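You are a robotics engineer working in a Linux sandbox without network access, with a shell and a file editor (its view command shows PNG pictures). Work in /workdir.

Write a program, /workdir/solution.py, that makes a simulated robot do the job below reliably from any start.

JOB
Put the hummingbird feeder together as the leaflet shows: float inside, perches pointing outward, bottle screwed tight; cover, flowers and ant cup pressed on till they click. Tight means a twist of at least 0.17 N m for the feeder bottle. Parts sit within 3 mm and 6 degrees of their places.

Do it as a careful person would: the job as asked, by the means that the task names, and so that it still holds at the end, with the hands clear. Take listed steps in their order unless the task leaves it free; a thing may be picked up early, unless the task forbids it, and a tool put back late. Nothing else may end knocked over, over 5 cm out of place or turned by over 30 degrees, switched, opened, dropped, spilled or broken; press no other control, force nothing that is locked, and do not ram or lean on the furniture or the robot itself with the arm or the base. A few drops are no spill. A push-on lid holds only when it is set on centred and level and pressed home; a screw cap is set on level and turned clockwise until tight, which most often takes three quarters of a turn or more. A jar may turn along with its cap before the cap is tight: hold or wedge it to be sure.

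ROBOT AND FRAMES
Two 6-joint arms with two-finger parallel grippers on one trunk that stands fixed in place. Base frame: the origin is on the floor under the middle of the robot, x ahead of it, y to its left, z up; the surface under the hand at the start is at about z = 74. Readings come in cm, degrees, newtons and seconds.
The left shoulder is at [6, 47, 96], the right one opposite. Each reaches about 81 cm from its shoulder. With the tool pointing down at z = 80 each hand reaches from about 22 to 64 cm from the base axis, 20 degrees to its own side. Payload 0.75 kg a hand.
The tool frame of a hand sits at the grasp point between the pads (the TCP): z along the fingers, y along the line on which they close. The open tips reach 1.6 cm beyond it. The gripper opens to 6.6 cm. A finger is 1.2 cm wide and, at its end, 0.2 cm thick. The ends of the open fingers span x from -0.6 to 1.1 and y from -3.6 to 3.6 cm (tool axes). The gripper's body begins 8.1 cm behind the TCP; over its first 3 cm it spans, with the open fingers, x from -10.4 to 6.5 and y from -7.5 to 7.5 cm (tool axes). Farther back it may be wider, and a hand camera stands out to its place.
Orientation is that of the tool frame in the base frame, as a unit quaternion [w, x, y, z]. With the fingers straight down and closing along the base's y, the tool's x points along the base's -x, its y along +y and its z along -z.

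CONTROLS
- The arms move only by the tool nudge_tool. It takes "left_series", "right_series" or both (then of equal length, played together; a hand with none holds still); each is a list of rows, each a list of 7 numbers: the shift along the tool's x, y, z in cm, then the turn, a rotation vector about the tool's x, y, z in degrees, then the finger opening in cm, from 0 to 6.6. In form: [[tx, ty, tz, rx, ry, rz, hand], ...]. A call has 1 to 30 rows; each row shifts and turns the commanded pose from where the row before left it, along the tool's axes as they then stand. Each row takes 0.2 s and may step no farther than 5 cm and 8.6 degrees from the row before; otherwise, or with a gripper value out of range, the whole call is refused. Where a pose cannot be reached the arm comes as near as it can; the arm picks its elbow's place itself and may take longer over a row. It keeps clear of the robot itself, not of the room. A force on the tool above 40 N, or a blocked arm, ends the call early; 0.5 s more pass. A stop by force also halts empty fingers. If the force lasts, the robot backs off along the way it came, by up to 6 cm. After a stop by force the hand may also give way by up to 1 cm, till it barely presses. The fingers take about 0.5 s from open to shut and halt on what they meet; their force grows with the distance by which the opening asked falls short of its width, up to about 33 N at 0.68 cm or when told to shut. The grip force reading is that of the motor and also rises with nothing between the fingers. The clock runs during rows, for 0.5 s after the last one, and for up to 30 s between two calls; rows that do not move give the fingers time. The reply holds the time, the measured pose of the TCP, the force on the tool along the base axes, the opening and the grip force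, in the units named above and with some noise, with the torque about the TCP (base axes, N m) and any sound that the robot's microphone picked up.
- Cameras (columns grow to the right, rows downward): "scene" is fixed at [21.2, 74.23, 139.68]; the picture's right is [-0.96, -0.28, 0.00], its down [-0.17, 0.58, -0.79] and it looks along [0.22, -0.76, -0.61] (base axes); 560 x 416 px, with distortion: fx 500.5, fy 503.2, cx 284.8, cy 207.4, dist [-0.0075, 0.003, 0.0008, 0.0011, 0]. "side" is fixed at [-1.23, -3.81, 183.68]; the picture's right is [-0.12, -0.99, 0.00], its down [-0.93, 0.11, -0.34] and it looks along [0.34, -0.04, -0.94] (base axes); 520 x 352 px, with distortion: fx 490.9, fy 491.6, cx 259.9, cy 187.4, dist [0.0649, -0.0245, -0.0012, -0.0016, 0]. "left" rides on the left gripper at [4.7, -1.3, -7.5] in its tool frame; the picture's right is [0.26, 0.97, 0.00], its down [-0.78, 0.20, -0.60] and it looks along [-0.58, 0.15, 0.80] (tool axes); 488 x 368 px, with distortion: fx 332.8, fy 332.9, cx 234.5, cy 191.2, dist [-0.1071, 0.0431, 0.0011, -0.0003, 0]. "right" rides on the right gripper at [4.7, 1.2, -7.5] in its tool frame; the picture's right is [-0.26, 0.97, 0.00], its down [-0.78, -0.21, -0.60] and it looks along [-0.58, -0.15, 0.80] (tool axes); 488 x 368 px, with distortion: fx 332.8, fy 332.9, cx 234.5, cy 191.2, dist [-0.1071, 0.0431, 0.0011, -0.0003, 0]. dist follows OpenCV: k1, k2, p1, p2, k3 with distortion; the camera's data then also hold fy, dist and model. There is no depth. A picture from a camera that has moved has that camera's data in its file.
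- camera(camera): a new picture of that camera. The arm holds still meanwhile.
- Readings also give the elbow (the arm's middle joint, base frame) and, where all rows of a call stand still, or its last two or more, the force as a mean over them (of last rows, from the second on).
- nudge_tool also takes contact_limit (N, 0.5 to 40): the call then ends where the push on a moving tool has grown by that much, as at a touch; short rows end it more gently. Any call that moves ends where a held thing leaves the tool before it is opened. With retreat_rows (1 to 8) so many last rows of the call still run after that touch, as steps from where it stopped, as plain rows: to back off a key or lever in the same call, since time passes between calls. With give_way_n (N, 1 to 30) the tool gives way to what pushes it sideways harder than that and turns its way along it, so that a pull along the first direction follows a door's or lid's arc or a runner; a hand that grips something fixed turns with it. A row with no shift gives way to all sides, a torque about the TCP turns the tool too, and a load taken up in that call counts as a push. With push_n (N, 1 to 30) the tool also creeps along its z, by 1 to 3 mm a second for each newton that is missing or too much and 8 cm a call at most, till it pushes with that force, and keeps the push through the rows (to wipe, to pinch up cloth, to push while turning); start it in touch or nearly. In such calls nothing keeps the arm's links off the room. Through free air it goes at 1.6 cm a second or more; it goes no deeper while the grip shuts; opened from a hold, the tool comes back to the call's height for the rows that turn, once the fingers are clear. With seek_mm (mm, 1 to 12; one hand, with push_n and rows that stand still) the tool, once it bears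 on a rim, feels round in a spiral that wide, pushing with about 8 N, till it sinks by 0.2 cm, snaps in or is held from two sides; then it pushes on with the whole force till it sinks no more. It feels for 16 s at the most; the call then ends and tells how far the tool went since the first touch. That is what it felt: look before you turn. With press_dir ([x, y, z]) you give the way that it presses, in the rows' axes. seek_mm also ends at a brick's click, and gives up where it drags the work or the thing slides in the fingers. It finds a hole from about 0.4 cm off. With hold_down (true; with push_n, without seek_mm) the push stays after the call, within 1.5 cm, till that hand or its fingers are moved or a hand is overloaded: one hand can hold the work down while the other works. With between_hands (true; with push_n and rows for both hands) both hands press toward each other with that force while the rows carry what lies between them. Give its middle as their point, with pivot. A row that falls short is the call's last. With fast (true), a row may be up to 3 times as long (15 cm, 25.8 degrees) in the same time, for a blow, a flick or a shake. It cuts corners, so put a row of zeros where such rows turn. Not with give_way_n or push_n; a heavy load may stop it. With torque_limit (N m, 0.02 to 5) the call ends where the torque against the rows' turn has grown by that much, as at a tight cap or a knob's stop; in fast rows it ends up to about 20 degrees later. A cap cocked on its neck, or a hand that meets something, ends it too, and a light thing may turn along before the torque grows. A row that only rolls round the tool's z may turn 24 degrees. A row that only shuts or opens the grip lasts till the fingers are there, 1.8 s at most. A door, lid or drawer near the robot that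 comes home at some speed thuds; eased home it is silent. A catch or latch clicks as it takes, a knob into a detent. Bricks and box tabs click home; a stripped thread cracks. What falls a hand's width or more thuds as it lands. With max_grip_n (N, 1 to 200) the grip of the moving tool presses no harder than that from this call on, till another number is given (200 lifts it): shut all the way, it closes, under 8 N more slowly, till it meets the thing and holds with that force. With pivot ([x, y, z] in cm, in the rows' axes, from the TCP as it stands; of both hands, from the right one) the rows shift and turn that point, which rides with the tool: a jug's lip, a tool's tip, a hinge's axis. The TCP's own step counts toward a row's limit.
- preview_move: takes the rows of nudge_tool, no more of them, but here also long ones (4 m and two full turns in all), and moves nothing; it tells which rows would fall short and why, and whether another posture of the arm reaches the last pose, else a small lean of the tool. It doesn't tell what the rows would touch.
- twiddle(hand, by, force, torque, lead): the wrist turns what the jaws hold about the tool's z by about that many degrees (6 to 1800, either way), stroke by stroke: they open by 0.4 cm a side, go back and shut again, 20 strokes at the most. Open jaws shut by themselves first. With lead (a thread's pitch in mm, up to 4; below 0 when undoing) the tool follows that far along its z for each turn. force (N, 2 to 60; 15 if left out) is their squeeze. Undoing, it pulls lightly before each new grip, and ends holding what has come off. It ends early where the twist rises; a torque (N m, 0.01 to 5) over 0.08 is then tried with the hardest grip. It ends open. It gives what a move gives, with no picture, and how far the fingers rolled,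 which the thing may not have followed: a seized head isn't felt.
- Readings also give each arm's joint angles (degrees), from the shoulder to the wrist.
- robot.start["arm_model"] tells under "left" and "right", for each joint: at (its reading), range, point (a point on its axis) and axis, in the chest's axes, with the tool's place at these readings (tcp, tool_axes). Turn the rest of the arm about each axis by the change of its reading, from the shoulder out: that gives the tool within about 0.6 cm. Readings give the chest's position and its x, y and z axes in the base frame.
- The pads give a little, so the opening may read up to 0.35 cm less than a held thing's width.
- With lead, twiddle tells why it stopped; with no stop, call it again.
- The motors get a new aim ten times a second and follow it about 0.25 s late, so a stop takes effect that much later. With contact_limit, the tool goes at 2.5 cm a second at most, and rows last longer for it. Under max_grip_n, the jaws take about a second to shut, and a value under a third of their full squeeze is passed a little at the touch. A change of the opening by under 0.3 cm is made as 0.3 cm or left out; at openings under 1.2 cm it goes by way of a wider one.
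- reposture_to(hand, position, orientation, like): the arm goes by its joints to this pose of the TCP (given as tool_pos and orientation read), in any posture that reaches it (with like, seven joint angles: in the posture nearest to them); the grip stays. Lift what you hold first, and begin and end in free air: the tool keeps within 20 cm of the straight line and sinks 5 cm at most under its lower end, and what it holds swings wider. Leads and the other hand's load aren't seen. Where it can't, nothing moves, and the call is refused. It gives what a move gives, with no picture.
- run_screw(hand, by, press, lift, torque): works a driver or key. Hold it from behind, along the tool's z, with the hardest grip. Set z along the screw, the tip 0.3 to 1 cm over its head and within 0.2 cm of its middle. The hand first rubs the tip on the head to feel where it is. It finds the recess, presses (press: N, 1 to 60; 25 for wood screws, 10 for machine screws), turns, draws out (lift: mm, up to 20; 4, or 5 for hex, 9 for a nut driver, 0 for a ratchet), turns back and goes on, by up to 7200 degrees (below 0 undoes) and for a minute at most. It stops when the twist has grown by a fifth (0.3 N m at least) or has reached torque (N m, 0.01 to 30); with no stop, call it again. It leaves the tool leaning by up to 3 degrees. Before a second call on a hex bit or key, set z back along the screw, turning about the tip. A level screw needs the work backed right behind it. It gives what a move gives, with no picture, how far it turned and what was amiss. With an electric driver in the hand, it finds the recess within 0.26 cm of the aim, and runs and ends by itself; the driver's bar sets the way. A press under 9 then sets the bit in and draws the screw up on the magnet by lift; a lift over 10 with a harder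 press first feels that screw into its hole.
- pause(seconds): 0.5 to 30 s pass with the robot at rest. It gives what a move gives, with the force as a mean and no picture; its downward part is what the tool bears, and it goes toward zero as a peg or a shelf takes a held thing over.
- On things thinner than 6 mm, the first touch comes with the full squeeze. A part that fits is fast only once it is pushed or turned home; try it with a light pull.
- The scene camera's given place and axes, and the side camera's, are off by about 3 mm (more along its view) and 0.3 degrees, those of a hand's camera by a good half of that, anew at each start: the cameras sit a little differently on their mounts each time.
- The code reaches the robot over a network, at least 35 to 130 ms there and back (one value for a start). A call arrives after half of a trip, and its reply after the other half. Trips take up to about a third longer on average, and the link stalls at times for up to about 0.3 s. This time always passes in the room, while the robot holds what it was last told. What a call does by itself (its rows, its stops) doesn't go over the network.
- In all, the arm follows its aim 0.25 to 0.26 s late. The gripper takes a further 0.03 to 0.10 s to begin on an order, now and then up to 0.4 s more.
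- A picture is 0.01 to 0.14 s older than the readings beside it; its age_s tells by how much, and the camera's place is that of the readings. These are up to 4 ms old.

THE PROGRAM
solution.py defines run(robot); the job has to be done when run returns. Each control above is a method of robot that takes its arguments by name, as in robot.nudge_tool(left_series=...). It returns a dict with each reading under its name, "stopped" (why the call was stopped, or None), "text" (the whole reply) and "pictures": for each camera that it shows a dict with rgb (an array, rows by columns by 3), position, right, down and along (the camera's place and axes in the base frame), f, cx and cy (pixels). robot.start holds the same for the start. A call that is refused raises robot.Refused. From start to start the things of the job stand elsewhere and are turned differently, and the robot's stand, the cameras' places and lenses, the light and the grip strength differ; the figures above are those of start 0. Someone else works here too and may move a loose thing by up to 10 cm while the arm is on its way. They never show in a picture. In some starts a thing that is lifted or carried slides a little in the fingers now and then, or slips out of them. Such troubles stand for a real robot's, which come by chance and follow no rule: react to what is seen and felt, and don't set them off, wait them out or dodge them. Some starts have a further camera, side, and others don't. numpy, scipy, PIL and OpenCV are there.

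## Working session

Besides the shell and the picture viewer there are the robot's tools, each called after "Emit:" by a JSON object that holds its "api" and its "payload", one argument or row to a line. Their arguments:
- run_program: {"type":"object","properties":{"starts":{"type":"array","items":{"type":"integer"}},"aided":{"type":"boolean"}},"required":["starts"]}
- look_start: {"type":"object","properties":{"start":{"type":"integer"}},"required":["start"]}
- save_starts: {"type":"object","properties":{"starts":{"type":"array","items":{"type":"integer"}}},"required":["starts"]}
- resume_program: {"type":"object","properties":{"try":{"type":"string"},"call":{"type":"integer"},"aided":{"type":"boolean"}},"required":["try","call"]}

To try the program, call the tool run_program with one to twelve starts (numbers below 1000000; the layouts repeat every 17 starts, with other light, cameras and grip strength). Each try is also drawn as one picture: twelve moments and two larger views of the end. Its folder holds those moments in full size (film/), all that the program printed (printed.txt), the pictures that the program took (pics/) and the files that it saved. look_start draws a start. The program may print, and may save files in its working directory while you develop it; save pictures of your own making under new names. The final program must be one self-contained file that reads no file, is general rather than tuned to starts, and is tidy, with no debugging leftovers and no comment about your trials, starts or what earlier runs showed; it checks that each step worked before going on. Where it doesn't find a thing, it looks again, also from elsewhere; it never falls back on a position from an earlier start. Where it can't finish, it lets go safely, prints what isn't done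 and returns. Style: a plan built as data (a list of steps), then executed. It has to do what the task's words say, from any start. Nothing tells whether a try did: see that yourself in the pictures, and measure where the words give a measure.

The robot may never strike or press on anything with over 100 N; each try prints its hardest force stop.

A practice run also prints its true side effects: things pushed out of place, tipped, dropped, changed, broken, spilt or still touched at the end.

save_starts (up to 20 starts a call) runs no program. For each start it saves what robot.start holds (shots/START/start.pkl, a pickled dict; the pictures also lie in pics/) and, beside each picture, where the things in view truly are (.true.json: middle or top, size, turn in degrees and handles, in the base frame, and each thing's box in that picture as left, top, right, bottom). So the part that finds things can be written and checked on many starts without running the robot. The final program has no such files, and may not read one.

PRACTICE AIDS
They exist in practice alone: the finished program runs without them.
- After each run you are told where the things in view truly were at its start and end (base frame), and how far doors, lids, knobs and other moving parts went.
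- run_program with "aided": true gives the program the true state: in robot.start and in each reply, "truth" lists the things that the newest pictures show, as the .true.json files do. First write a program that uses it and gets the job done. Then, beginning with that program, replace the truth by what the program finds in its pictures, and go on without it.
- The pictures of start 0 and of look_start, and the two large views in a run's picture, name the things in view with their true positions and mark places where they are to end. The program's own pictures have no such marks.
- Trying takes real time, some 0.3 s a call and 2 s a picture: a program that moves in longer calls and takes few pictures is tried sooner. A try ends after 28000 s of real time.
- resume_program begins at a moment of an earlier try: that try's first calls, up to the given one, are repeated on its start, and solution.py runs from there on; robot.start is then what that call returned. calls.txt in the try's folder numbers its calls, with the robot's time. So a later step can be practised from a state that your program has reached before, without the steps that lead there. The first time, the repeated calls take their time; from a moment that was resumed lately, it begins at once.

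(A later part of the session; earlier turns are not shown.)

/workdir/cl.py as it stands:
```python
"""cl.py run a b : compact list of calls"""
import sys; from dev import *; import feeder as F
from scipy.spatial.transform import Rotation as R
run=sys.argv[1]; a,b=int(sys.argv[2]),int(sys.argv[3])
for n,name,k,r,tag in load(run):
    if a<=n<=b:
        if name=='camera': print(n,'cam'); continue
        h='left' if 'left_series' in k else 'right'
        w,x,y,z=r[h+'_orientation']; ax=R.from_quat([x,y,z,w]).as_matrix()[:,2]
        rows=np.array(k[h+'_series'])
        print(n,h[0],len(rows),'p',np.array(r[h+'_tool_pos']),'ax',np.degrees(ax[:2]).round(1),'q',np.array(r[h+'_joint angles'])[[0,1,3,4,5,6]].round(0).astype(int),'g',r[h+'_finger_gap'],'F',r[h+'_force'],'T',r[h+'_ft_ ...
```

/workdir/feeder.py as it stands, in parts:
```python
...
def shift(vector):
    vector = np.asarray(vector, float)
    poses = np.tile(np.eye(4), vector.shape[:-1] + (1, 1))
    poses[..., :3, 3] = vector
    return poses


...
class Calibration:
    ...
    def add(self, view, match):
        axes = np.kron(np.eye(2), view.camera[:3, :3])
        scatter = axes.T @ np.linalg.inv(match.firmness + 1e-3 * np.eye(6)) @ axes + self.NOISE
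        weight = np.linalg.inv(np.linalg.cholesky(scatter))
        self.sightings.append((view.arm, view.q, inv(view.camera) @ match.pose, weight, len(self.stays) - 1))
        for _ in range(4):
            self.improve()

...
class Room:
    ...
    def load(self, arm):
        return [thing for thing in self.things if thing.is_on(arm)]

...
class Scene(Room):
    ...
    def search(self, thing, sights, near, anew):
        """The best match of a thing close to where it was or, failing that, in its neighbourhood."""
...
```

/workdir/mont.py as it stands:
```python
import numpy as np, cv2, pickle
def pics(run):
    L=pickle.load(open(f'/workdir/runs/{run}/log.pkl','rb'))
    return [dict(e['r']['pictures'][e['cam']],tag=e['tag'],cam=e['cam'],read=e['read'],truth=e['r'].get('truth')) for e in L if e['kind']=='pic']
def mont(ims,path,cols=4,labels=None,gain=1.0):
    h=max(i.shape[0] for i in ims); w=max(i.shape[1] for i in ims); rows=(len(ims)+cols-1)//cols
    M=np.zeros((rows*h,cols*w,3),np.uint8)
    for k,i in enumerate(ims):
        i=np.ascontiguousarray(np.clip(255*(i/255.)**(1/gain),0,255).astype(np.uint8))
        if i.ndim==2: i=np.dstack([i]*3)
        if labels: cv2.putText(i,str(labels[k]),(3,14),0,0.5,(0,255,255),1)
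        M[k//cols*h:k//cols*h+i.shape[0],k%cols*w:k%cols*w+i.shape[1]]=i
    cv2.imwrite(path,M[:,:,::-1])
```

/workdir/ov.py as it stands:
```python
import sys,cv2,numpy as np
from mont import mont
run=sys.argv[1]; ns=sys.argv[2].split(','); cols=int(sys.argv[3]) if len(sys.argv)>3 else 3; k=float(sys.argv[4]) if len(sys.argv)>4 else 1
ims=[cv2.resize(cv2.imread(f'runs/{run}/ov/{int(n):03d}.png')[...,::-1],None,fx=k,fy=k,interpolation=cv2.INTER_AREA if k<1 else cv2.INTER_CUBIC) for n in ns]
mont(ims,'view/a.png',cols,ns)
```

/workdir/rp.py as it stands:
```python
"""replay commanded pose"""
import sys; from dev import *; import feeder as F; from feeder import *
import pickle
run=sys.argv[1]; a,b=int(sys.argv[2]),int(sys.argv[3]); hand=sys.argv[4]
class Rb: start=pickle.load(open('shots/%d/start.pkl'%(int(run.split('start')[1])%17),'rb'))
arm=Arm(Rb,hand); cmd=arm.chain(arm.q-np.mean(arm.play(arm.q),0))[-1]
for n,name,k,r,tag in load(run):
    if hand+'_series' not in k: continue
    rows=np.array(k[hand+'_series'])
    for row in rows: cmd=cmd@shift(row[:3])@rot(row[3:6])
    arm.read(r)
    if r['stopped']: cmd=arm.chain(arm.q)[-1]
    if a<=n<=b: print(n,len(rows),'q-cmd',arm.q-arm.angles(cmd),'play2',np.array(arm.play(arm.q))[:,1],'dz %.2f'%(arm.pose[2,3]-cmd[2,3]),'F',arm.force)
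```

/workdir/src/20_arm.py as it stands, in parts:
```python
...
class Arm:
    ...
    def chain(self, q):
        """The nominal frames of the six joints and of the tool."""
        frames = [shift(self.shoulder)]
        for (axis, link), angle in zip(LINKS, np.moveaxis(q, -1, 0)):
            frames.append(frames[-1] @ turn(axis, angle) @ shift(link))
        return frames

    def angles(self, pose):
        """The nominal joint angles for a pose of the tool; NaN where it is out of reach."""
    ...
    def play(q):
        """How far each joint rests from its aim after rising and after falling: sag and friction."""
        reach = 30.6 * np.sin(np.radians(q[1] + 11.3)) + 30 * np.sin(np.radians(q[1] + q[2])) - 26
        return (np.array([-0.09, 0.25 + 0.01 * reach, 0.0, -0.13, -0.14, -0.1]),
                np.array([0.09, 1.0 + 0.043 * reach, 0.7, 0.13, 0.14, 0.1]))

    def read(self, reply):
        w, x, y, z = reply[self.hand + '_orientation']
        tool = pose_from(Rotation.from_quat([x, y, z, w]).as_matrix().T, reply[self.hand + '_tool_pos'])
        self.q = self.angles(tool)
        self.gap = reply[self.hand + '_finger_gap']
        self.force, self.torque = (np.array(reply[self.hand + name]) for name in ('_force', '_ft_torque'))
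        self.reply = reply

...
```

Emit:
{"api": "run_program", "payload": {
  "starts": [3,9,14,11,0,4]
}}

```text
start 3: the program ran to its end; ended at 267 s after 182 calls; force stops 0; side effects: none; picture: runs/017_start3/film.png
truly, at the start (base frame, cm): feeder base middle [27.8, 12.6, 75.3], turned 1.0 degrees; feeder float middle [29.3, 37.2, 74.9], turned 129.0 degrees; feeder perch middle [21.7, -19.2, 74.5], turned -53.0 degrees; feeder perch middle [55.5, -17.0, 74.5], turned -7.0 degrees; feeder perch middle [46.9, -27.9, 74.5], turned -38.0 degrees; feeder perch middle [39.5, -28.6, 74.5], turned -76.0 degrees; feeder cover middle [28.5, 48.8, 75.5], turned 169.0 degrees; feeder flower middle [45.6, 24.6, 75.2], turned -152.0 degrees; feeder flower middle [37.1, 34.9, 75.2], turned -82.0 degrees; feeder flower middle [22.1, 24.1, 75.2], turned 88.0 degrees; feeder flower middle [36.0, 24.7, 75.2], turned 11.0 degrees; feeder bottle middle [42.1, -7.7, 80.3], turned -118.0 degrees; ant cup middle [44.5, -17.7, 75.9], turned 115.0 degrees; perch block middle [28.5, -13.0, 74.9], turned -90.0 degrees; bottle block middle [42.1, -7.7, 74.9], turned -118.0 degrees; flower block middle [43.5, 39.0, 74.8], turned -90.0 degrees
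truly, at the end (base frame, cm): feeder base middle [28.6, 13.3, 75.3], turned 1.0 degrees; feeder float middle [28.7, 13.2, 75.3], turned 166.0 degrees; feeder perch middle [21.7, -19.2, 74.5], turned -53.0 degrees; feeder perch middle [55.5, -17.0, 74.5], turned -7.0 degrees; feeder perch middle [46.9, -27.9, 74.5], turned -38.0 degrees; feeder perch middle [39.5, -28.6, 74.5], turned -76.0 degrees; feeder cover middle [28.6, 13.3, 77.6], turned -179.0 degrees; feeder flower middle [45.6, 24.6, 75.2], turned -152.0 degrees; feeder flower middle [37.1, 34.9, 75.2], turned -82.0 degrees; feeder flower middle [22.1, 24.1, 75.2], turned 88.0 degrees; feeder flower middle [36.0, 24.7, 75.2], turned 11.0 degrees; feeder bottle middle [28.6, 13.3, 84.4], turned -93.0 degrees; ant cup middle [44.5, -17.7, 75.9], turned 115.0 degrees; bottle block middle [42.0, -7.9, 74.9], turned -118.0 degrees; perch block middle [28.5, -13.0, 74.9], turned -90.0 degrees; feeder leaflet middle [61.7, 10.9, 87.3], turned -90.0 degrees

start 9: the program ran to its end; ended at 378 s after 253 calls; force stops 0; side effects: none; picture: runs/017_start9/film.png
truly, at the start (base frame, cm): feeder base middle [40.2, 19.8, 75.3], turned -92.0 degrees; feeder float middle [46.2, 61.9, 74.9], turned 80.0 degrees; feeder perch middle [58.2, -9.3, 74.5], turned 98.0 degrees; feeder perch middle [27.6, -11.6, 75.3], turned -17.0 degrees; feeder perch middle [27.0, 5.0, 74.5], turned -91.0 degrees; feeder perch middle [40.7, -11.3, 74.5], turned 139.0 degrees; feeder cover middle [38.0, 50.1, 75.5], turned -177.0 degrees; feeder flower middle [33.2, 36.1, 75.2], turned -61.0 degrees; feeder flower middle [63.0, 45.2, 75.2], turned -115.0 degrees; feeder flower middle [27.4, 18.2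, 75.2], turned 38.0 degrees; feeder flower middle [52.5, 24.9, 75.2], turned 61.0 degrees; feeder bottle middle [44.1, 0.8, 80.3], turned -74.0 degrees; ant cup middle [51.5, -15.8, 75.9], turned 176.0 degrees; perch block middle [31.2, -9.6, 74.9], turned -105.0 degrees; bottle block middle [44.1, 0.8, 74.9], turned -74.0 degrees; flower block middle [48.5, 44.0, 74.8], turned -90.0 degrees
truly, at the end (base frame, cm): feeder base middle [40.7, 20.1, 75.3], turned -92.0 degrees; feeder float middle [40.7, 20.0, 75.3], turned 93.0 degrees; feeder perch middle [58.2, -9.3, 74.5], turned 98.0 degrees; feeder perch middle [27.6, -11.6, 75.3], turned -17.0 degrees; feeder perch middle [27.0, 5.0, 74.5], turned -91.0 degrees; feeder perch middle [40.7, -11.3, 74.5], turned 139.0 degrees; feeder cover middle [40.7, 20.1, 77.5], turned 178.0 degrees; feeder flower middle [33.2, 36.1, 75.2], turned -61.0 degrees; feeder flower middle [63.0, 45.2, 75.2], turned -115.0 degrees; feeder flower middle [27.4, 18.2, 75.2], turned 38.0 degrees; feeder flower middle [52.5, 24.9, 75.2], turned 61.0 degrees; feeder bottle middle [40.7, 20.1, 83.8], turned -34.0 degrees; ant cup middle [51.5, -15.8, 75.9], turned 176.0 degrees; bottle block middle [44.1, 0.8, 74.9], turned -74.0 degrees; feeder leaflet middle [66.0, 20.1, 87.3], turned -90.0 degrees; perch block middle [31.2, -9.6, 74.9], turned -105.0 degrees

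start 14: the program ran to its end; ended at 301 s after 205 calls; force stops 0; side effects: none; picture: runs/017_start14/film.png
truly, at the start (base frame, cm): feeder base middle [38.1, 4.7, 75.3], turned 4.0 degrees; feeder float middle [38.4, 20.0, 74.9], turned 52.0 degrees; feeder perch middle [51.8, -22.3, 74.5], turned 165.0 degrees; feeder perch middle [30.8, -38.3, 74.5], turned -131.0 degrees; feeder perch middle [51.0, -30.1, 74.5], turned -54.0 degrees; feeder perch middle [43.7, -23.4, 74.5], turned -105.0 degrees; feeder cover middle [29.1, 33.4, 75.5], turned 53.0 degrees; feeder flower middle [30.2, 46.7, 75.2], turned 158.0 degrees; feeder flower middle [24.1, 9.3, 75.2], turned 73.0 degrees; feeder flower middle [44.9, 19.3, 75.2], turned 53.0 degrees; feeder flower middle [55.8, 46.3, 75.2], turned 178.0 degrees; feeder bottle middle [41.1, -11.0, 80.3], turned -83.0 degrees; ant cup middle [36.5, -23.9, 75.9], turned -102.0 degrees; perch block middle [28.5, -18.0, 74.9], turned -90.0 degrees; flower block middle [43.5, 34.0, 74.8], turned -90.0 degrees; bottle block middle [41.1, -11.0, 74.9], turned -83.0 degrees
truly, at the end (base frame, cm): feeder base middle [38.7, 4.3, 75.3], turned -3.0 degrees; feeder float middle [38.7, 4.3, 75.3], turned -173.0 degrees; feeder perch middle [51.8, -22.3, 74.5], turned 165.0 degrees; feeder perch middle [30.8, -38.3, 74.5], turned -131.0 degrees; feeder perch middle [51.0, -30.1, 74.5], turned -54.0 degrees; feeder perch middle [43.7, -23.4, 74.5], turned -105.0 degrees; feeder cover middle [38.7, 4.2, 77.5], turned 88.0 degrees; feeder flower middle [30.2, 46.7, 75.2], turned 158.0 degrees; feeder flower middle [24.1, 9.3, 75.2], turned 73.0 degrees; feeder flower middle [44.9, 19.3, 75.2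], turned 53.0 degrees; feeder flower middle [55.8, 46.3, 75.2], turned 178.0 degrees; feeder bottle middle [38.7, 4.2, 84.0], turned 22.0 degrees; ant cup middle [36.5, -23.9, 75.9], turned -102.0 degrees; feeder leaflet middle [61.9, 9.0, 87.3], turned -90.0 degrees; bottle block middle [41.2, -11.0, 74.9], turned -83.0 degrees; perch block middle [28.5, -18.0, 74.9], turned -90.0 degrees

start 11: the program ran to its end; ended at 360 s after 224 calls; force stops 0; side effects: none; picture: runs/017_start11/film.png
truly, at the start (base frame, cm): feeder base middle [39.2, 1.9, 75.3], turned -136.0 degrees; feeder float middle [36.4, 26.9, 74.9], turned -102.0 degrees; feeder perch middle [38.1, -23.6, 75.3], turned 166.0 degrees; feeder perch middle [60.3, -17.8, 74.5], turned 157.0 degrees; feeder perch middle [36.0, -40.1, 74.5], turned -83.0 degrees; feeder perch middle [53.8, -27.1, 74.5], turned -89.0 degrees; feeder cover middle [32.6, 43.5, 75.5], turned -149.0 degrees; feeder flower middle [26.3, 23.4, 75.2], turned 151.0 degrees; feeder flower middle [57.3, 41.4, 75.2], turned -146.0 degrees; feeder flower middle [24.1, 3.4, 75.2], turned 174.0 degrees; feeder flower middle [37.9, 18.8, 75.2], turned -107.0 degrees; feeder bottle middle [46.1, -15.5, 80.3], turned -90.0 degrees; ant cup middle [45.6, -27.5, 75.9], turned 105.0 degrees; perch block middle [33.8, -22.8, 74.9], turned -100.0 degrees; bottle block middle [46.1, -15.5, 74.9], turned -90.0 degrees; flower block middle [48.5, 29.0, 74.8], turned -90.0 degrees
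truly, at the end (base frame, cm): feeder base middle [39.3, 1.5, 75.3], turned -142.0 degrees; feeder float middle [39.4, 1.6, 75.3], turned 41.0 degrees; feeder perch middle [38.1, -23.6, 75.3], turned 166.0 degrees; feeder perch middle [60.3, -17.8, 74.5], turned 157.0 degrees; feeder perch middle [36.0, -40.1, 74.5], turned -83.0 degrees; feeder perch middle [53.8, -27.1, 74.5], turned -89.0 degrees; feeder cover middle [39.3, 1.5, 77.5], turned 36.0 degrees; feeder flower middle [26.3, 23.4, 75.2], turned 151.0 degrees; feeder flower middle [57.3, 41.4, 75.2], turned -146.0 degrees; feeder flower middle [24.1, 3.4, 75.2], turned 174.0 degrees; feeder flower middle [37.9, 18.8, 75.2], turned -107.0 degrees; feeder bottle middle [39.3, 1.5, 83.5], turned 134.0 degrees; ant cup middle [45.6, -27.5, 75.9], turned 105.0 degrees; bottle block middle [45.9, -15.5, 74.9], turned -90.0 degrees; perch block middle [33.8, -22.8, 74.9], turned -100.0 degrees; feeder leaflet middle [65.3, 8.3, 87.3], turned -90.0 degrees

start 0: the program ran to its end; ended at 442 s after 281 calls; force stops 0; side effects: hum bottle is still touched; picture: runs/017_start0/film.png
truly, at the start (base frame, cm): feeder base middle [45.8, -6.9, 75.3], turned -83.0 degrees; feeder float middle [41.9, 9.2, 74.9], turned 128.0 degrees; feeder perch middle [31.2, -39.0, 74.5], turned -101.0 degrees; feeder perch middle [37.9, -20.2, 74.5], turned 6.0 degrees; feeder perch middle [50.9, -55.8, 74.5], turned -142.0 degrees; feeder perch middle [32.6, -3.4, 74.5], turned 55.0 degrees; feeder cover middle [41.9, 23.2, 75.5], turned 104.0 degrees; feeder flower middle [48.9, 35.3, 75.2], turned 138.0 degrees; feeder flower middle [59.0, 25.7, 75.2], turned 126.0 degrees; feeder flower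 middle [30.3, 4.8, 75.2], turned 102.0 degrees; feeder flower middle [33.2, 12.2, 75.2], turned -74.0 degrees; feeder bottle middle [54.4, -22.3, 80.3], turned -103.0 degrees; ant cup middle [56.1, -32.6, 75.9], turned 24.0 degrees; perch block middle [38.5, -33.0, 74.9], turned -90.0 degrees; bottle block middle [54.4, -22.3, 74.9], turned -103.0 degrees; flower block middle [53.5, 19.0, 74.8], turned -90.0 degrees
truly, at the end (base frame, cm): feeder base middle [46.5, -4.7, 75.3], turned -163.0 degrees; feeder float middle [46.6, -4.7, 75.3], turned 110.0 degrees; feeder perch middle [31.2, -39.0, 74.5], turned -101.0 degrees; feeder perch middle [37.9, -20.2, 74.5], turned 6.0 degrees; feeder perch middle [50.9, -55.8, 74.5], turned -142.0 degrees; feeder perch middle [32.6, -3.4, 74.5], turned 55.0 degrees; feeder cover middle [46.5, -4.7, 77.5], turned 106.0 degrees; feeder flower middle [48.9, 35.3, 75.2], turned 138.0 degrees; feeder flower middle [59.0, 25.7, 75.2], turned 126.0 degrees; feeder flower middle [30.3, 4.8, 75.2], turned 102.0 degrees; feeder flower middle [33.2, 12.2, 75.2], turned -74.0 degrees; feeder bottle middle [46.5, -4.6, 83.5], turned -91.0 degrees; ant cup middle [56.1, -32.6, 75.9], turned 24.0 degrees; bottle block middle [54.2, -22.4, 74.9], turned -103.0 degrees; feeder leaflet middle [71.1, -5.8, 87.3], turned -92.0 degrees; perch block middle [38.5, -33.0, 74.9], turned -90.0 degrees
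CRASH

start 4: the program ran to its end; ended at 555 s after 393 calls; force stops 0; side effects: none; picture: runs/017_start4/film.png
truly, at the start (base frame, cm): feeder base middle [43.7, -3.5, 75.3], turned 88.0 degrees; feeder float middle [49.0, 10.8, 74.9], turned -24.0 degrees; feeder perch middle [27.0, 6.6, 74.5], turned -105.0 degrees; feeder perch middle [40.4, -45.3, 74.5], turned 2.0 degrees; feeder perch middle [28.8, -11.8, 74.5], turned 159.0 degrees; feeder perch middle [24.8, -20.8, 74.5], turned 104.0 degrees; feeder cover middle [33.2, 29.7, 75.5], turned -89.0 degrees; feeder flower middle [35.9, 19.2, 75.2], turned 115.0 degrees; feeder flower middle [48.3, 43.5, 75.2], turned 45.0 degrees; feeder flower middle [54.2, 28.2, 75.2], turned -95.0 degrees; feeder flower middle [53.8, 18.9, 75.2], turned -3.0 degrees; feeder bottle middle [43.6, -19.0, 80.3], turned -65.0 degrees; ant cup middle [41.2, -33.1, 75.9], turned 3.0 degrees; perch block middle [33.5, -28.0, 74.9], turned -90.0 degrees; bottle block middle [43.6, -19.0, 74.9], turned -65.0 degrees; flower block middle [48.5, 24.0, 74.8], turned -90.0 degrees
truly, at the end (base frame, cm): feeder base middle [43.9, -3.4, 75.3], turned 30.0 degrees; feeder float middle [44.0, -3.4, 75.3], turned -144.0 degrees; feeder perch middle [27.0, 6.6, 74.5], turned -105.0 degrees; feeder perch middle [28.8, -11.8, 74.5], turned 159.0 degrees; feeder perch middle [24.8, -20.8, 74.5], turned 104.0 degrees; feeder cover middle [43.9, -3.4, 77.5], turned -59.0 degrees; feeder flower middle [35.9, 19.2, 75.2], turned 115.0 degrees; feeder flower middle [48.3, 43.5, 75.2], turned 45.0 degrees; feeder flower middle [54.2, 28.2, 75.2], turned -95.0 degrees; feeder flower middle [53.8, 18.9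, 75.2], turned -3.0 degrees; feeder bottle middle [43.9, -3.4, 83.5], turned -20.0 degrees; ant cup middle [41.2, -33.1, 75.9], turned 3.0 degrees; feeder leaflet middle [66.7, -2.6, 87.3], turned -91.0 degrees; bottle block middle [43.6, -19.0, 74.9], turned -65.0 degrees; perch block middle [33.5, -28.0, 74.9], turned -90.0 degrees; flower block middle [48.5, 24.0, 74.8], turned -90.0 degrees
```

```bash
cd /workdir; cat > ex.py <<'E'
import sys,re
for run in sys.argv[1:]:
    print('==',run); line=''
    for l in open(f'runs/{run}/log.txt'):
        m=re.match(r'\[(\d+).*?\] EXP (.*?) F \[(.*?)\] T \[(.*?)\] p \[(.*?)\] tilt (\S+) q6 (\S+) gap (\S+)(.*)',l)
        if m:
            n,w,F,T,p,t,q,g,h=m.groups(); F=[float(x) for x in F.split()]; T=[float(x) for x in T.split()]; p=[float(x) for x in p.split()]
            if w in('at',): line+='\n %s at(%.2f,%.2f,%.2f)'%(n,*p)
            elif w=='roll': line+=' r%.0f|%.2f'%(F[2],T[2])
            elif w.startswith('push'): line+=' p%.0f|t%s'%(F[2],t)
            else: line+=' %s F%.0f t%s z%.2f'%(w,F[2],t,p[2])
            line+=h.rstrip().upper()
        elif 'locate feeder' in l and line: 
            v=re.search(r'(True|False) \[(.*?)\]',l); x=[float(a) for a in v.group(2).split()]; line+=' => %s d(%.1f,%.1f) yaw %.0f'%(v.group(1)[0],x[0],x[1],x[5])
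        elif re.search('PRINT|Error|Trouble|RELAY|send',l): print(l[:200].rstrip())
    print(line)
E
python ex.py 017_start3 017_start9 017_start14 017_start11 017_start0 017_start4
```

```text
== 017_start3
[177 t=262 cpu=23]   send left 2 {} gap 5.04 F [-1.0, 2.6, 17.0] T [-0.19, 0.7, -0.03] {'heard': 'pop'}

 164 at(-0.00,0.01,13.88) gripped F0 t0.4 z13.90 tilted F-2 t3.9 z14.36 down F7 t4.0 z14.36 p3|t4.0 p4|t4.0 p8|t4.0 p8|t4.1 p9|t4.1 p10|t4.1 p10|t4.0 p12|t4.0 p12|t4.0 p17|t3.8 POP => T d(0.8,0.2) yaw 1
== 017_start9

 166 at(-0.01,-0.04,9.84) gripped F5 t0.2 z9.82 pressed 6 F11 t0.2 z9.81 r12|0.02 r9|0.02 r7|0.02 r6|0.02 r6|0.02 r1|0.04 => T d(-0.0,0.0) yaw -0
 186 at(-0.00,0.00,9.45) gripped F7 t0.4 z9.44 tilted F-3 t3.4 z9.86 down F6 t4.0 z9.84 p4|t4.0 p5|t4.0 p6|t4.0 p8|t3.9 p10|t4.0 p12|t4.1 p12|t4.1 p14|t4.2 p15|t4.3 p16|t4.5 p19|t4.6 p22|t4.6 p24|t4.6 => T d(0.3,0.1) yaw 0
 211 at(-0.02,0.04,9.51) gripped F1 t0.3 z9.50 tilted F-1 t3.3 z9.77 down F3 t3.7 z9.67 p2|t3.7 p2|t3.7 p3|t3.5 p5|t3.7 p7|t3.7 p11|t3.7 p17|t3.7 p17|t3.7 p19|t3.7 p20|t3.6 p21|t3.6 p24|t3.6 p26|t3.6 => T d(-0.1,0.1) yaw 1
 235 at(0.20,-0.28,9.52) gripped F5 t0.2 z9.50 pressed 15 F18 t0.1 z9.47 r18|0.02 r18|0.08 r19|0.02 r16|0.05 r14|0.02 r13|0.02 => T d(0.3,-0.1) yaw -1
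== 017_start14
[200 t=294 cpu=21]   send left 4 {} gap 5.05 F [-6.0, 5.2, 17.6] T [-0.03, -0.6, 0.02] {'heard': 'pop'}

 174 at(0.07,-0.27,13.36) gripped F1 t0.3 z13.35 pressed 9 F14 t0.3 z13.35 r12|0.05 r9|0.05 r10|0.07 r10|0.04 r7|0.05 r7|0.07 => T d(0.3,-0.1) yaw -10
 194 at(0.12,-0.21,13.72) gripped F3 t0.4 z13.66 pressed 12 F16 t1.0 z13.66 r18|0.02 POP => T d(0.1,-0.4) yaw 2
== 017_start11

 168 at(0.05,-0.31,9.11) gripped F4 t0.3 z9.09 pressed 9 F11 t0.3 z9.08 r9|0.03 r10|0.10 r9|0.06 r11|0.07 r10|0.06 r10|0.09 => T d(-0.5,-0.4) yaw -8
 186 at(0.03,-0.22,9.74) gripped F4 t0.3 z9.69 pressed 12 F14 t0.3 z9.67 r18|0.06 r18|0.08 r13|0.06 r14|0.02 r15|0.05 r10|0.04 => T d(-0.0,-0.0) yaw 0
 206 at(0.12,-0.20,9.14) gripped F6 t0.2 z9.11 pressed 15 F19 t0.2 z9.10 r19|0.08 r21|0.07 r20|0.02 r18|0.07 r16|0.03 r17|0.05 => T d(0.2,-0.1) yaw -0
== 017_start0
    raise Trouble(f'the {self.hand} arm cannot reach that far')
feeder.Trouble: the right arm cannot reach that far

 197 at(-0.14,0.06,12.62) gripped F8 t0.1 z12.55 pressed 0 F8 t0.1 z12.55 r1|0.02 r4|0.04 r2|0.03 r4|0.01 r-0|0.06 r3|0.00 => T d(-0.0,0.1) yaw 24
 217 at(-0.04,-0.05,12.47) gripped F3 t0.4 z12.49 pressed 3 F5 t0.5 z12.49 r1|-0.01 r2|0.02 r0|0.01 r2|0.03 r4|0.05 r2|0.03 => T d(0.1,-0.1) yaw -6
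 235 at(-0.01,0.07,12.50) gripped F8 t0.2 z12.49 pressed 3 F5 t0.4 z12.49 r4|0.02 r6|0.05 r9|0.02 r5|0.07 r5|0.02 r3|0.06 => T d(-0.3,0.4) yaw -5
 252 at(0.06,0.06,13.45) gripped F2 t0.4 z13.32 pressed 6 F15 t0.4 z13.32 r11|0.04 r8|0.07 => T d(-0.1,0.4) yaw -3
 265 at(0.01,-0.02,13.19) gripped F2 t0.3 z13.19 tilted F-1 t3.5 z13.66 down F6 t3.7 z13.68 p4|t3.7 p7|t3.7 p9|t3.5 p9|t3.5 p10|t3.5 p11|t3.5 p17|t3.5 p19|t3.6 p20|t3.8 p20|t3.9 p23|t4.2 p24|t4.5 p24|t4.8
== 017_start4
[161 t=230 cpu=20] PRINT   the bottle is not between the fingers as it should be
[163 t=232 cpu=20] PRINT   the right arm cannot reach that far
[165 t=234 cpu=20] PRINT   the right arm cannot reach that far
[167 t=236 cpu=20] PRINT   the right arm cannot reach that far
[187 t=264 cpu=21]   send right 1 {} gap 6.6 F [1.2, 0.8, 0.2] T [0.02, 0.02, 0.03] {'heard': 'thud'}
[203 t=283 cpu=22] PRINT   no bottle is to be seen
[217 t=310 cpu=25] MOVE next_move 10.8 bottle right w 5.2 tilts 23 23 from [ 22.13 -52.13  76.47] up [-1. -0.  0.] to [ 56.66 -47.67  76.6 ] RELAY
[226 t=325 cpu=26] PRINT   the bottle is not between the fingers as it should be
[235 t=337 cpu=29] MOVE next_move 9.1 bottle right w 5.2 tilts 1 0 from [ 47.71 -58.2   76.52] up [-1.    0.   -0.01] to [ 50.66 -51.59  76.6 ] RELAY
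[251 t=354 cpu=33] MOVE next_move 9.1 bottle right w 5.2 tilts 0 0 from [ 47.15 -57.95  76.45] up [-1.    0.   -0.01] to [ 56.66 -35.59  76.6 ] RELAY

 304 at(-0.06,0.01,9.88) gripped F4 t0.3 z9.83 pressed 0 F4 t0.3 z9.83 r4|0.03 r3|0.07 r2|-0.01 r1|0.05 r1|0.04 r6|0.03 => T d(-0.0,0.1) yaw -3
 320 at(-0.02,-0.06,9.41) gripped F2 t0.3 z9.41 pressed 3 F5 t0.3 z9.40 r5|0.03 r4|0.02 r5|0.06 r5|0.03 r3|0.04 r2|0.04 => T d(0.0,0.0) yaw -1
 340 at(0.01,0.07,8.97) gripped F-1 t0.2 z8.82 pressed 3 F3 t0.2 z8.81 r6|0.06 r6|0.00 r5|0.05 r9|0.04 r3|0.00 r8|0.03 => T d(-0.0,0.1) yaw -1
 359 at(-0.03,0.06,8.93) gripped F2 t0.5 z8.92 pressed 6 F14 t0.4 z8.91 r11|0.32 r10|0.37 => T d(0.0,0.3) yaw 38
 372 at(0.05,0.02,8.92) gripped F6 t0.1 z8.87 tilted F1 t3.2 z9.31 down F6 t3.3 z9.29 p6|t3.3 p7|t3.3 p8|t3.4 p9|t3.4 p10|t3.4 p11|t3.3 p17|t3.4 p20|t3.4 p21|t3.4 p22|t3.4 p26|t3.4 p25|t3.4 p30|t3.4 => T d(0.1,0.0) yaw -0
```

```bash
cd /workdir
grep -E "bottle|MOVE|PRINT" runs/017_start4/log.txt | sed -n 3,22p | cut -c1-170; python rp.py 017_start0 193 198 right; python cl.py 017_start0 193 198;  python ov.py 017_start4 156,158,161,226 4
```

```text
[151 t=209 cpu=19] MOVE next_move 0.0 bottle right w 5.2 tilts 0 0 from [ 43.56 -19.2   80.96] up [-0. -0.  1.] to [44.13 -4.11 77.98] 
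[154 t=224 cpu=19] locate bottle True [ 0.   -0.17 -0.14 -1.08  0.54  0.11] score 0.80 share 0.64 pts 233
[157 t=226 cpu=19] locate bottle True [ 0.02  0.07  0.06  0.25 -0.11 -0.25] score 0.73 share 0.49 pts 404
[161 t=230 cpu=20] measure_held bottle False [ 0.  0.  0.  0. -0. -0.] share 0.38 pts 183
[161 t=230 cpu=20] PRINT   the bottle is not between the fingers as it should be
[163 t=232 cpu=20] PRINT   the right arm cannot reach that far
[165 t=234 cpu=20] PRINT   the right arm cannot reach that far
[167 t=236 cpu=20] PRINT   the right arm cannot reach that far
[203 t=283 cpu=22] PRINT   no bottle is to be seen
[206 t=287 cpu=22] locate bottle False [0. 0. 0. 0. 0. 0.] score 0.00 share 0.00 pts 0
[206 t=287 cpu=22] locate bottle False [0. 0. 0. 0. 0. 0.] score 0.00 share 0.00 pts 0
[208 t=290 cpu=22] locate bottle False [0. 0. 0. 0. 0. 0.] score 0.00 share 0.00 pts 0
[208 t=290 cpu=22] locate bottle False [0. 0. 0. 0. 0. 0.] score 0.00 share 0.00 pts 0
[210 t=294 cpu=22] locate bottle False [0. 0. 0. 0. 0. 0.] score 0.00 share 0.00 pts 0
[210 t=294 cpu=22] locate bottle False [0. 0. 0. 0. 0. 0.] score 0.00 share 0.00 pts 0
[212 t=298 cpu=22] locate bottle False [0. 0. 0. 0. 0. 0.] score 0.51 share 0.34 pts 17
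[212 t=298 cpu=23] locate bottle False [0. 0. 0. 0. 0. 0.] score 0.51 share 0.34 pts 17
[215 t=307 cpu=23] locate bottle True [-14.02   2.15   2.51 -82.88 -42.68  42.34] score 0.71 share 0.61 pts 50
[217 t=310 cpu=23] locate bottle True [-0.06  0.11 -0.14  0.16 -0.01 -0.24] score 0.75 share 0.59 pts 236
[217 t=310 cpu=25] MOVE next_move 10.8 bottle right w 5.2 tilts 23 23 from [ 22.13 -52.13  76.47] up [-1. -0.  0.] to [ 56.66 -47.67  76.6 ] RELAY
193 1 q-cmd [-0.42  0.48  1.07  0.09 -0.69 -0.26] play2 [0.56 2.34] dz -1.03 F [-2.3 -1.5  0. ]
194 1 q-cmd [-0.28  0.78  1.13  0.01 -0.63 -0.23] play2 [0.56 2.35] dz -1.36 F [1.8 1.3 0.7]
195 1 q-cmd [ 0.01  0.89  0.22  0.1  -0.14 -0.27] play2 [0.56 2.35] dz -1.00 F [0.6 0.9 1.7]
196 1 q-cmd [ 0.15  0.83  0.18  0.02  0.02 -0.19] play2 [0.56 2.35] dz -0.91 F [0.9 0.7 0.6]
197 1 q-cmd [ 0.24  0.87  0.22  0.09  0.12 -0.1 ] play2 [0.56 2.35] dz -0.97 F [1.3 0.6 0.8]
198 1 q-cmd [ 0.19  0.56  0.95  0.06 -0.54 -0.18] play2 [0.56 2.34] dz -1.04 F [3.7 2.8 8.3]
193 r 1 p [46.46 -7.48 87.83] ax [-4.   1.2] q [  43   52   42    4   88 -159] g 6.53 F [-2.3, -1.5, 0.0] T [0.01, -0.01, 0.02]  
194 r 1 p [46.34 -7.09 87.49] ax [-3.7  1.4] q [  43   52   42    4   88 -159] g 6.53 F [1.8, 1.3, 0.7] T [-0.04, 0.02, 0.03]  
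195 r 1 p [46.23 -7.16 87.17] ax [-4.   1.2] q [  43   52   42    4   87 -159] g 6.53 F [0.6, 0.9, 1.7] T [-0.04, 0.01, 0.04]  
196 r 1 p [46.31 -7.12 86.95] ax [-3.7  1.4] q [  43   52   43    4   87 -159] g 6.53 F [0.9, 0.7, 0.6] T [-0.02, 0.08, -0.01]  
197 r 1 p [46.29 -7.14 86.89] ax [-3.8  1.4] q [  43   52   43    4   86 -159] g 6.53 F [1.3, 0.6, 0.8] T [-0.05, 0.05, 0.04]  
198 r 1 p [46.32 -7.18 86.82] ax [-3.6  1.5] q [  43   52   44    4   86 -159] g 5.06 F [3.7, 2.8, 8.3] T [-0.25, 0.16, -0.01]  [ WARN:0@0.008] global loadsave.cpp:275 findDecoder imread_('runs/017_start4/ov/156.png'): can't open/read file: check file path/integrity
Traceback (most recent call last):
  File "/workdir/ov.py", line 4, in <module>
    ims=[cv2.resize(cv2.imread(f'runs/{run}/ov/{int(n):03d}.png')[...,::-1],None,fx=k,fy=k,interpolation=cv2.INTER_AREA if k<1 else cv2.INTER_CUBIC) for n in ns]
                    ~~~~~~~~~~~~~~~~~~~~~~~~~~~~~~~~~~~~~~~~~~~~~^^^^^^^^^^
TypeError: 'NoneType' object is not subscriptable
```

View /workdir/view/a.png

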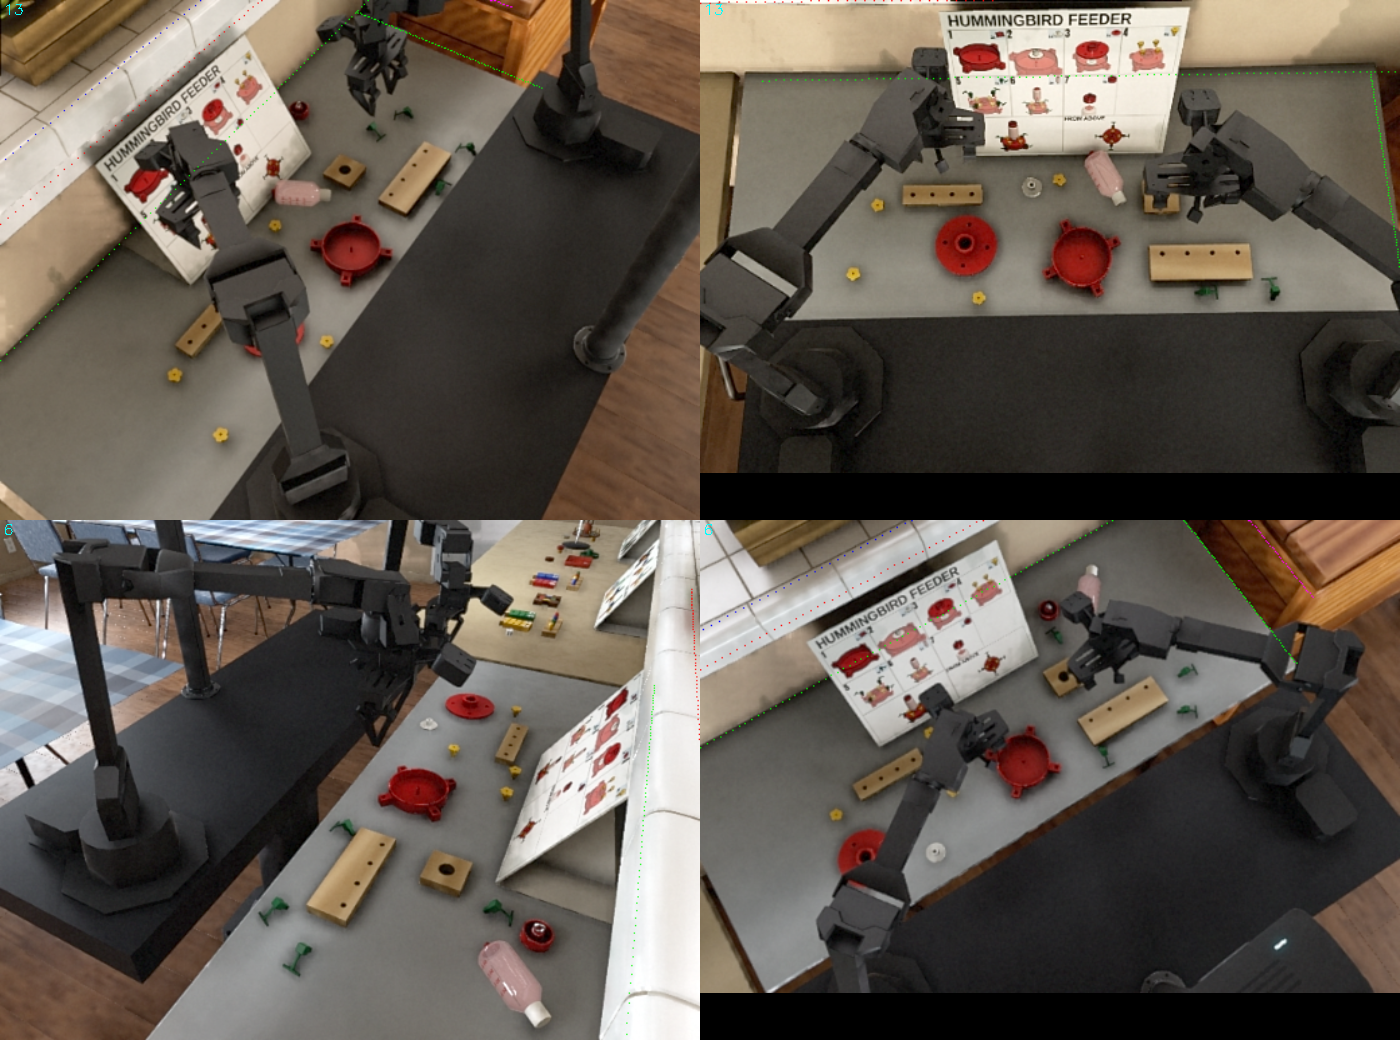

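```bash
cd /workdir; python ov.py 017_start4 154,157,161,226 4; cat > fr3.py <<'E'
import sys,glob; from dev import *; from feeder import *
import pickle
D=[]
for path in sorted(glob.glob('runs/01[67]_*')):
    run=path.split('/')[1]
    for hand in('left','right'):
        class Rb: start=pickle.load(open('shots/%d/start.pkl'%(int(run.split('start')[1])%17),'rb'))
        arm=Arm(Rb,hand); cmd=arm.chain(arm.q-np.mean(arm.play(arm.q),0))[-1]; rec=[]
        for n,name,k,r,tag in load(run):
            if hand+'_series' not in k: continue
            rows=np.array(k[hand+'_series']); c0=arm.angles(cmd); q0=arm.q; f0=arm.force
            for row in rows: cl=arm.angles(cmd); cmd=cmd@shift(row[:3])@rot(row[3:6])
            arm.read(r)
            if r['stopped']: break
            rec.append((len(rows),c0,arm.angles(cmd),q0,arm.q,max(abs(f0[2]),abs(arm.force[2])),arm.play(arm.q)[0][1],arm.angles(cmd)-cl))
        D+=rec
pickle.dump(D,open('scratch/fr.pkl','wb'))
n,c0,c1,q0,q1,f,pl,last=[np.array(x) for x in zip(*D)]
ok=(f<3.2)&np.isfinite(c0+c1).all(1); reach=(pl-.25)/.01
dc=c1-c0; dq=q1-q0; e1=q1-c1; e0=q0-c0
for j,nm in enumerate('q1 q2 elbow roll pitch spin'.split()):
    print(nm)
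    for lab,m in(('big rise',(dq[:,j]>1.5)&(last[:,j]>.2)&(n<9)),('big fall',(dq[:,j]<-1.5)&(last[:,j]<-.2)&(n<9)),('small rise',(dq[:,j]>.08)&(dq[:,j]<.8)&(n<3)),('small fall',(dq[:,j]<-.08)&(dq[:,j]>-.8)&(n<3)),('stuck',(abs(dq[:,j])<.03)&(n<3))):
        m=m&ok; e=e1[m,j]
        if len(e)>5: print('  %-10s n %3d  pct10/50/90'%(lab,len(e)),np.percentile(e,[10,50,90]),('slope/reach %.3f at20 %.2f'%(np.polyfit(reach[m]-20,e,1)[0],np.polyfit(reach[m]-20,e,1)[1]) if j==1 else ''))
E
python fr3.py
```

```text
q1
  big rise   n  44  pct10/50/90 [-0.22 -0.07  0.13] 
  big fall   n  39  pct10/50/90 [-0.19  0.1   0.44] 
  small rise n  70  pct10/50/90 [-0.3  -0.15  0.01] 
  small fall n  85  pct10/50/90 [-0.01  0.12  0.32] 
  stuck      n 253  pct10/50/90 [-0.21 -0.01  0.18] 
q2
  big rise   n 180  pct10/50/90 [0.12 0.51 0.86] slope/reach 0.011 at20 0.50
  big fall   n  95  pct10/50/90 [1.83 2.36 2.93] slope/reach 0.039 at20 2.28
  small rise n 293  pct10/50/90 [0.43 0.72 1.07] slope/reach 0.016 at20 0.66
  small fall n  44  pct10/50/90 [0.55 1.37 2.67] slope/reach 0.024 at20 1.51
  stuck      n  94  pct10/50/90 [0.45 0.81 1.2 ] slope/reach 0.003 at20 0.87
elbow
  big rise   n  92  pct10/50/90 [-0.48  0.03  0.9 ] 
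  big fall   n  77  pct10/50/90 [0.26 0.94 1.91] 
  small rise n 189  pct10/50/90 [-0.37  0.21  0.78] 
  small fall n 126  pct10/50/90 [-0.23  0.47  1.02] 
  stuck      n  93  pct10/50/90 [-0.38  0.19  0.69] 
roll
  big rise   n  48  pct10/50/90 [-0.86 -0.27  0.09] 
  big fall   n  58  pct10/50/90 [-0.08  0.17  0.71] 
  small rise n 141  pct10/50/90 [-0.39 -0.04  0.23] 
  small fall n 122  pct10/50/90 [-0.26 -0.06  0.38] 
  stuck      n 154  pct10/50/90 [-0.25 -0.01  0.28] 
pitch
  big rise   n 130  pct10/50/90 [-0.73 -0.25  0.22] 
  big fall   n 187  pct10/50/90 [-0.26  0.2   0.57] 
  small rise n 100  pct10/50/90 [-0.42  0.01  0.32] 
  small fall n 250  pct10/50/90 [-0.3   0.16  0.57] 
  stuck      n  60  pct10/50/90 [-0.27  0.19  0.58] 
spin
  big rise   n  60  pct10/50/90 [-0.7  -0.19  0.4 ] 
  big fall   n  79  pct10/50/90 [-0.09  0.3   0.7 ] 
  small rise n 147  pct10/50/90 [-0.25  0.11  0.37] 
  small fall n 140  pct10/50/90 [-0.32 -0.    0.34] 
  stuck      n 112  pct10/50/90 [-0.16  0.03  0.23] 
```

View /workdir/view/a.png

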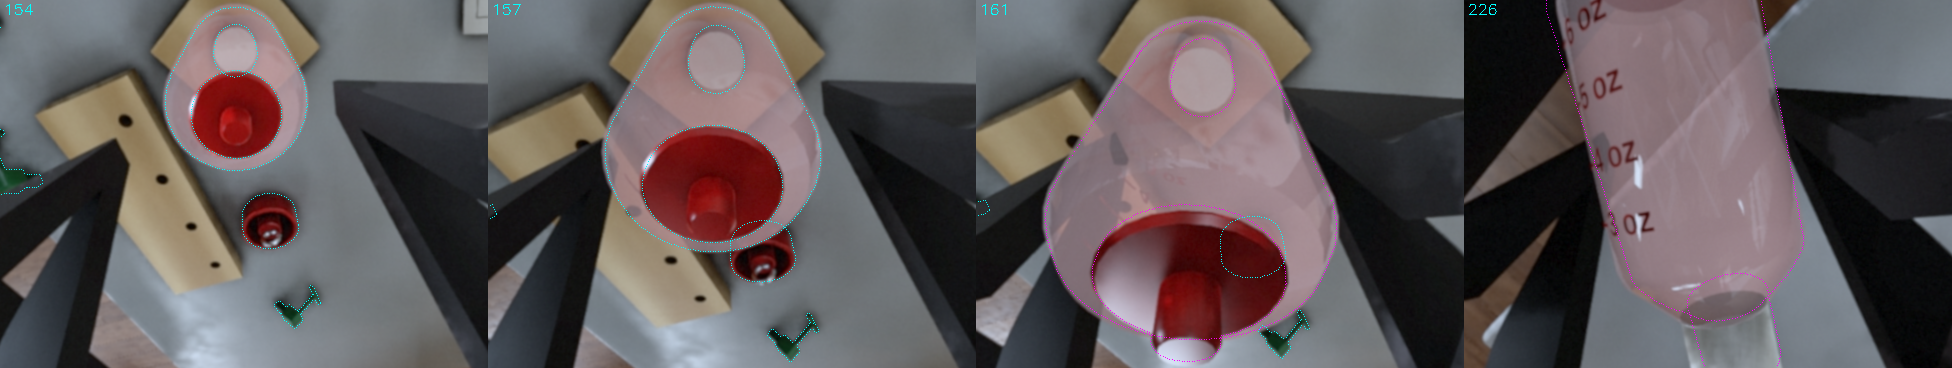

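```bash
cd /workdir; python - <<'E'
import json,cv2,numpy as np
from mont import mont
t=json.load(open('shots/6/pics/000_side.true.json'))
t=t if isinstance(t,list) else t.get('things',t)
seen=set()
for x in t:
    if x['name'] not in seen: seen.add(x['name']); print({k:v for k,v in x.items() if k in('name','size')},end=' ')
ims=[];lab=[]
for run,n,b in(('016_start6',284,(120,0,320,200)),('016_start6',288,(110,0,310,200)),('016_start6',387,(120,60,320,260)),('016_start6',391,(130,60,330,260)),('016_start6',408,(100,0,300,200)),('016_start13',458,(120,20,320,220)),('016_start13',462,(120,20,320,220)),('016_start13',455,(120,20,320,220))):
    import os
    while not os.path.exists(f'runs/{run}/ov/{n:03d}.png'): n+=1
    im=cv2.imread(f'runs/{run}/ov/{n:03d}.png')[...,::-1][b[1]:b[3],b[0]:b[2]]; im=np.uint8(255*(im/255.)**.7)
    ims.append(cv2.resize(im,None,fx=2.3,fy=2.3,interpolation=cv2.INTER_NEAREST)); lab.append(str(n))
mont(ims,'view/a.png',4,lab)
E
ls runs/016_start6/pics | sed -n 20,24p; cat data.py | head -40
```

```text
{'name': 'feeder base', 'size': [16.8, 16.8, 2.6]} {'name': 'feeder float', 'size': [4.2, 4.0, 1.8]} {'name': 'feeder perch', 'size': [4.2, 3.0, 3.1]} {'name': 'feeder cover', 'size': [12.4, 12.4, 3.0]} {'name': 'feeder flower', 'size': [2.4, 2.5, 2.5]} {'name': 'feeder bottle', 'size': [5.2, 5.2, 12.7]} {'name': 'ant cup', 'size': [4.6, 4.6, 3.8]} {'name': 'perch block', 'size': [20.0, 7.0, 1.8]} {'name': 'bottle block', 'size': [7.0, 7.0, 1.8]} {'name': 'flower block', 'size': [16.0, 4.0, 1.6]} 017_left.png
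019_left.json
019_left.png
022_left.json
022_left.png
import os; os.environ['OMP_NUM_THREADS']=os.environ['OPENBLAS_NUM_THREADS']='1'
from dev import *
import feeder as F
from feeder import *
from mont import mont
import glob
RUNS=[f'006_start{s}' for s in (0,1,5,7,8,9,11,12,15,16)]
def views(run,tags=None,error=None):
    D=pickle.load(open(f'/workdir/runs/{run}/data.pkl','rb'))
    class R: start=D['start']
    arms={h:Arm(R,h) for h in('left','right')}
    for h in arms: arms[h].error=(error or D['error'])[h]
    files=sorted(f for f in glob.glob(f'/workdir/runs/{run}/pics/*.png') if not os.path.basename(f).startswith('000')); out=[]; i=0
    for n,name,k,q,tag in load(run):
        if name=='camera':
            h=k['camera']; f=files[i]; i+=1
            if tags and tag not in tags and tag!='sweep': continue
            p=dict(q['pictures'][h],rgb=cv2.imread(f)[...,::-1]); v=View(arms[h],p); v.tag=tag; v.truth=q.get('truth') or []; v.n=n; v.rgb=p['rgb']; out.append(v)
        elif 'left_tool_pos' in q:
            for a in arms.values(): a.read(q)
    for a in arms.values():
        remove_cast(a,[v for v in out if v.arm is a and v.tag=='sweep'])
        for v in out:
            if v.arm is a and v.tag!='sweep': v.image/=a.cast
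    return [v for v in out if not tags or v.tag in tags],D,arms
def show(v,g=.7): return np.uint8(np.clip(255*(np.maximum(v.image,0)/255)**g,0,255)).copy()
def overlay(im,v,pose,solids,col=(0,255,255),k=1):
    p,n=v.outline(pose,solids)
    for x,y in (project(v.lens,p)+.5)*k-.5:
        if 0<=y<im.shape[0]-1 and 0<=x<im.shape[1]-1: im[int(round(y)),int(round(x))]=col

def crop(v,c,r,size=100,im=None):
    u=v.pixels(np.array([c],float))[0]; k=size/2/(r*v.lens[0,0]/norm(np.array(c)-origin(v.camera)))
    return cv2.warpAffine(show(v) if im is None else im,np.c_[k*np.eye(2),size/2-k*u],(size,size),flags=cv2.INTER_CUBIC)
```

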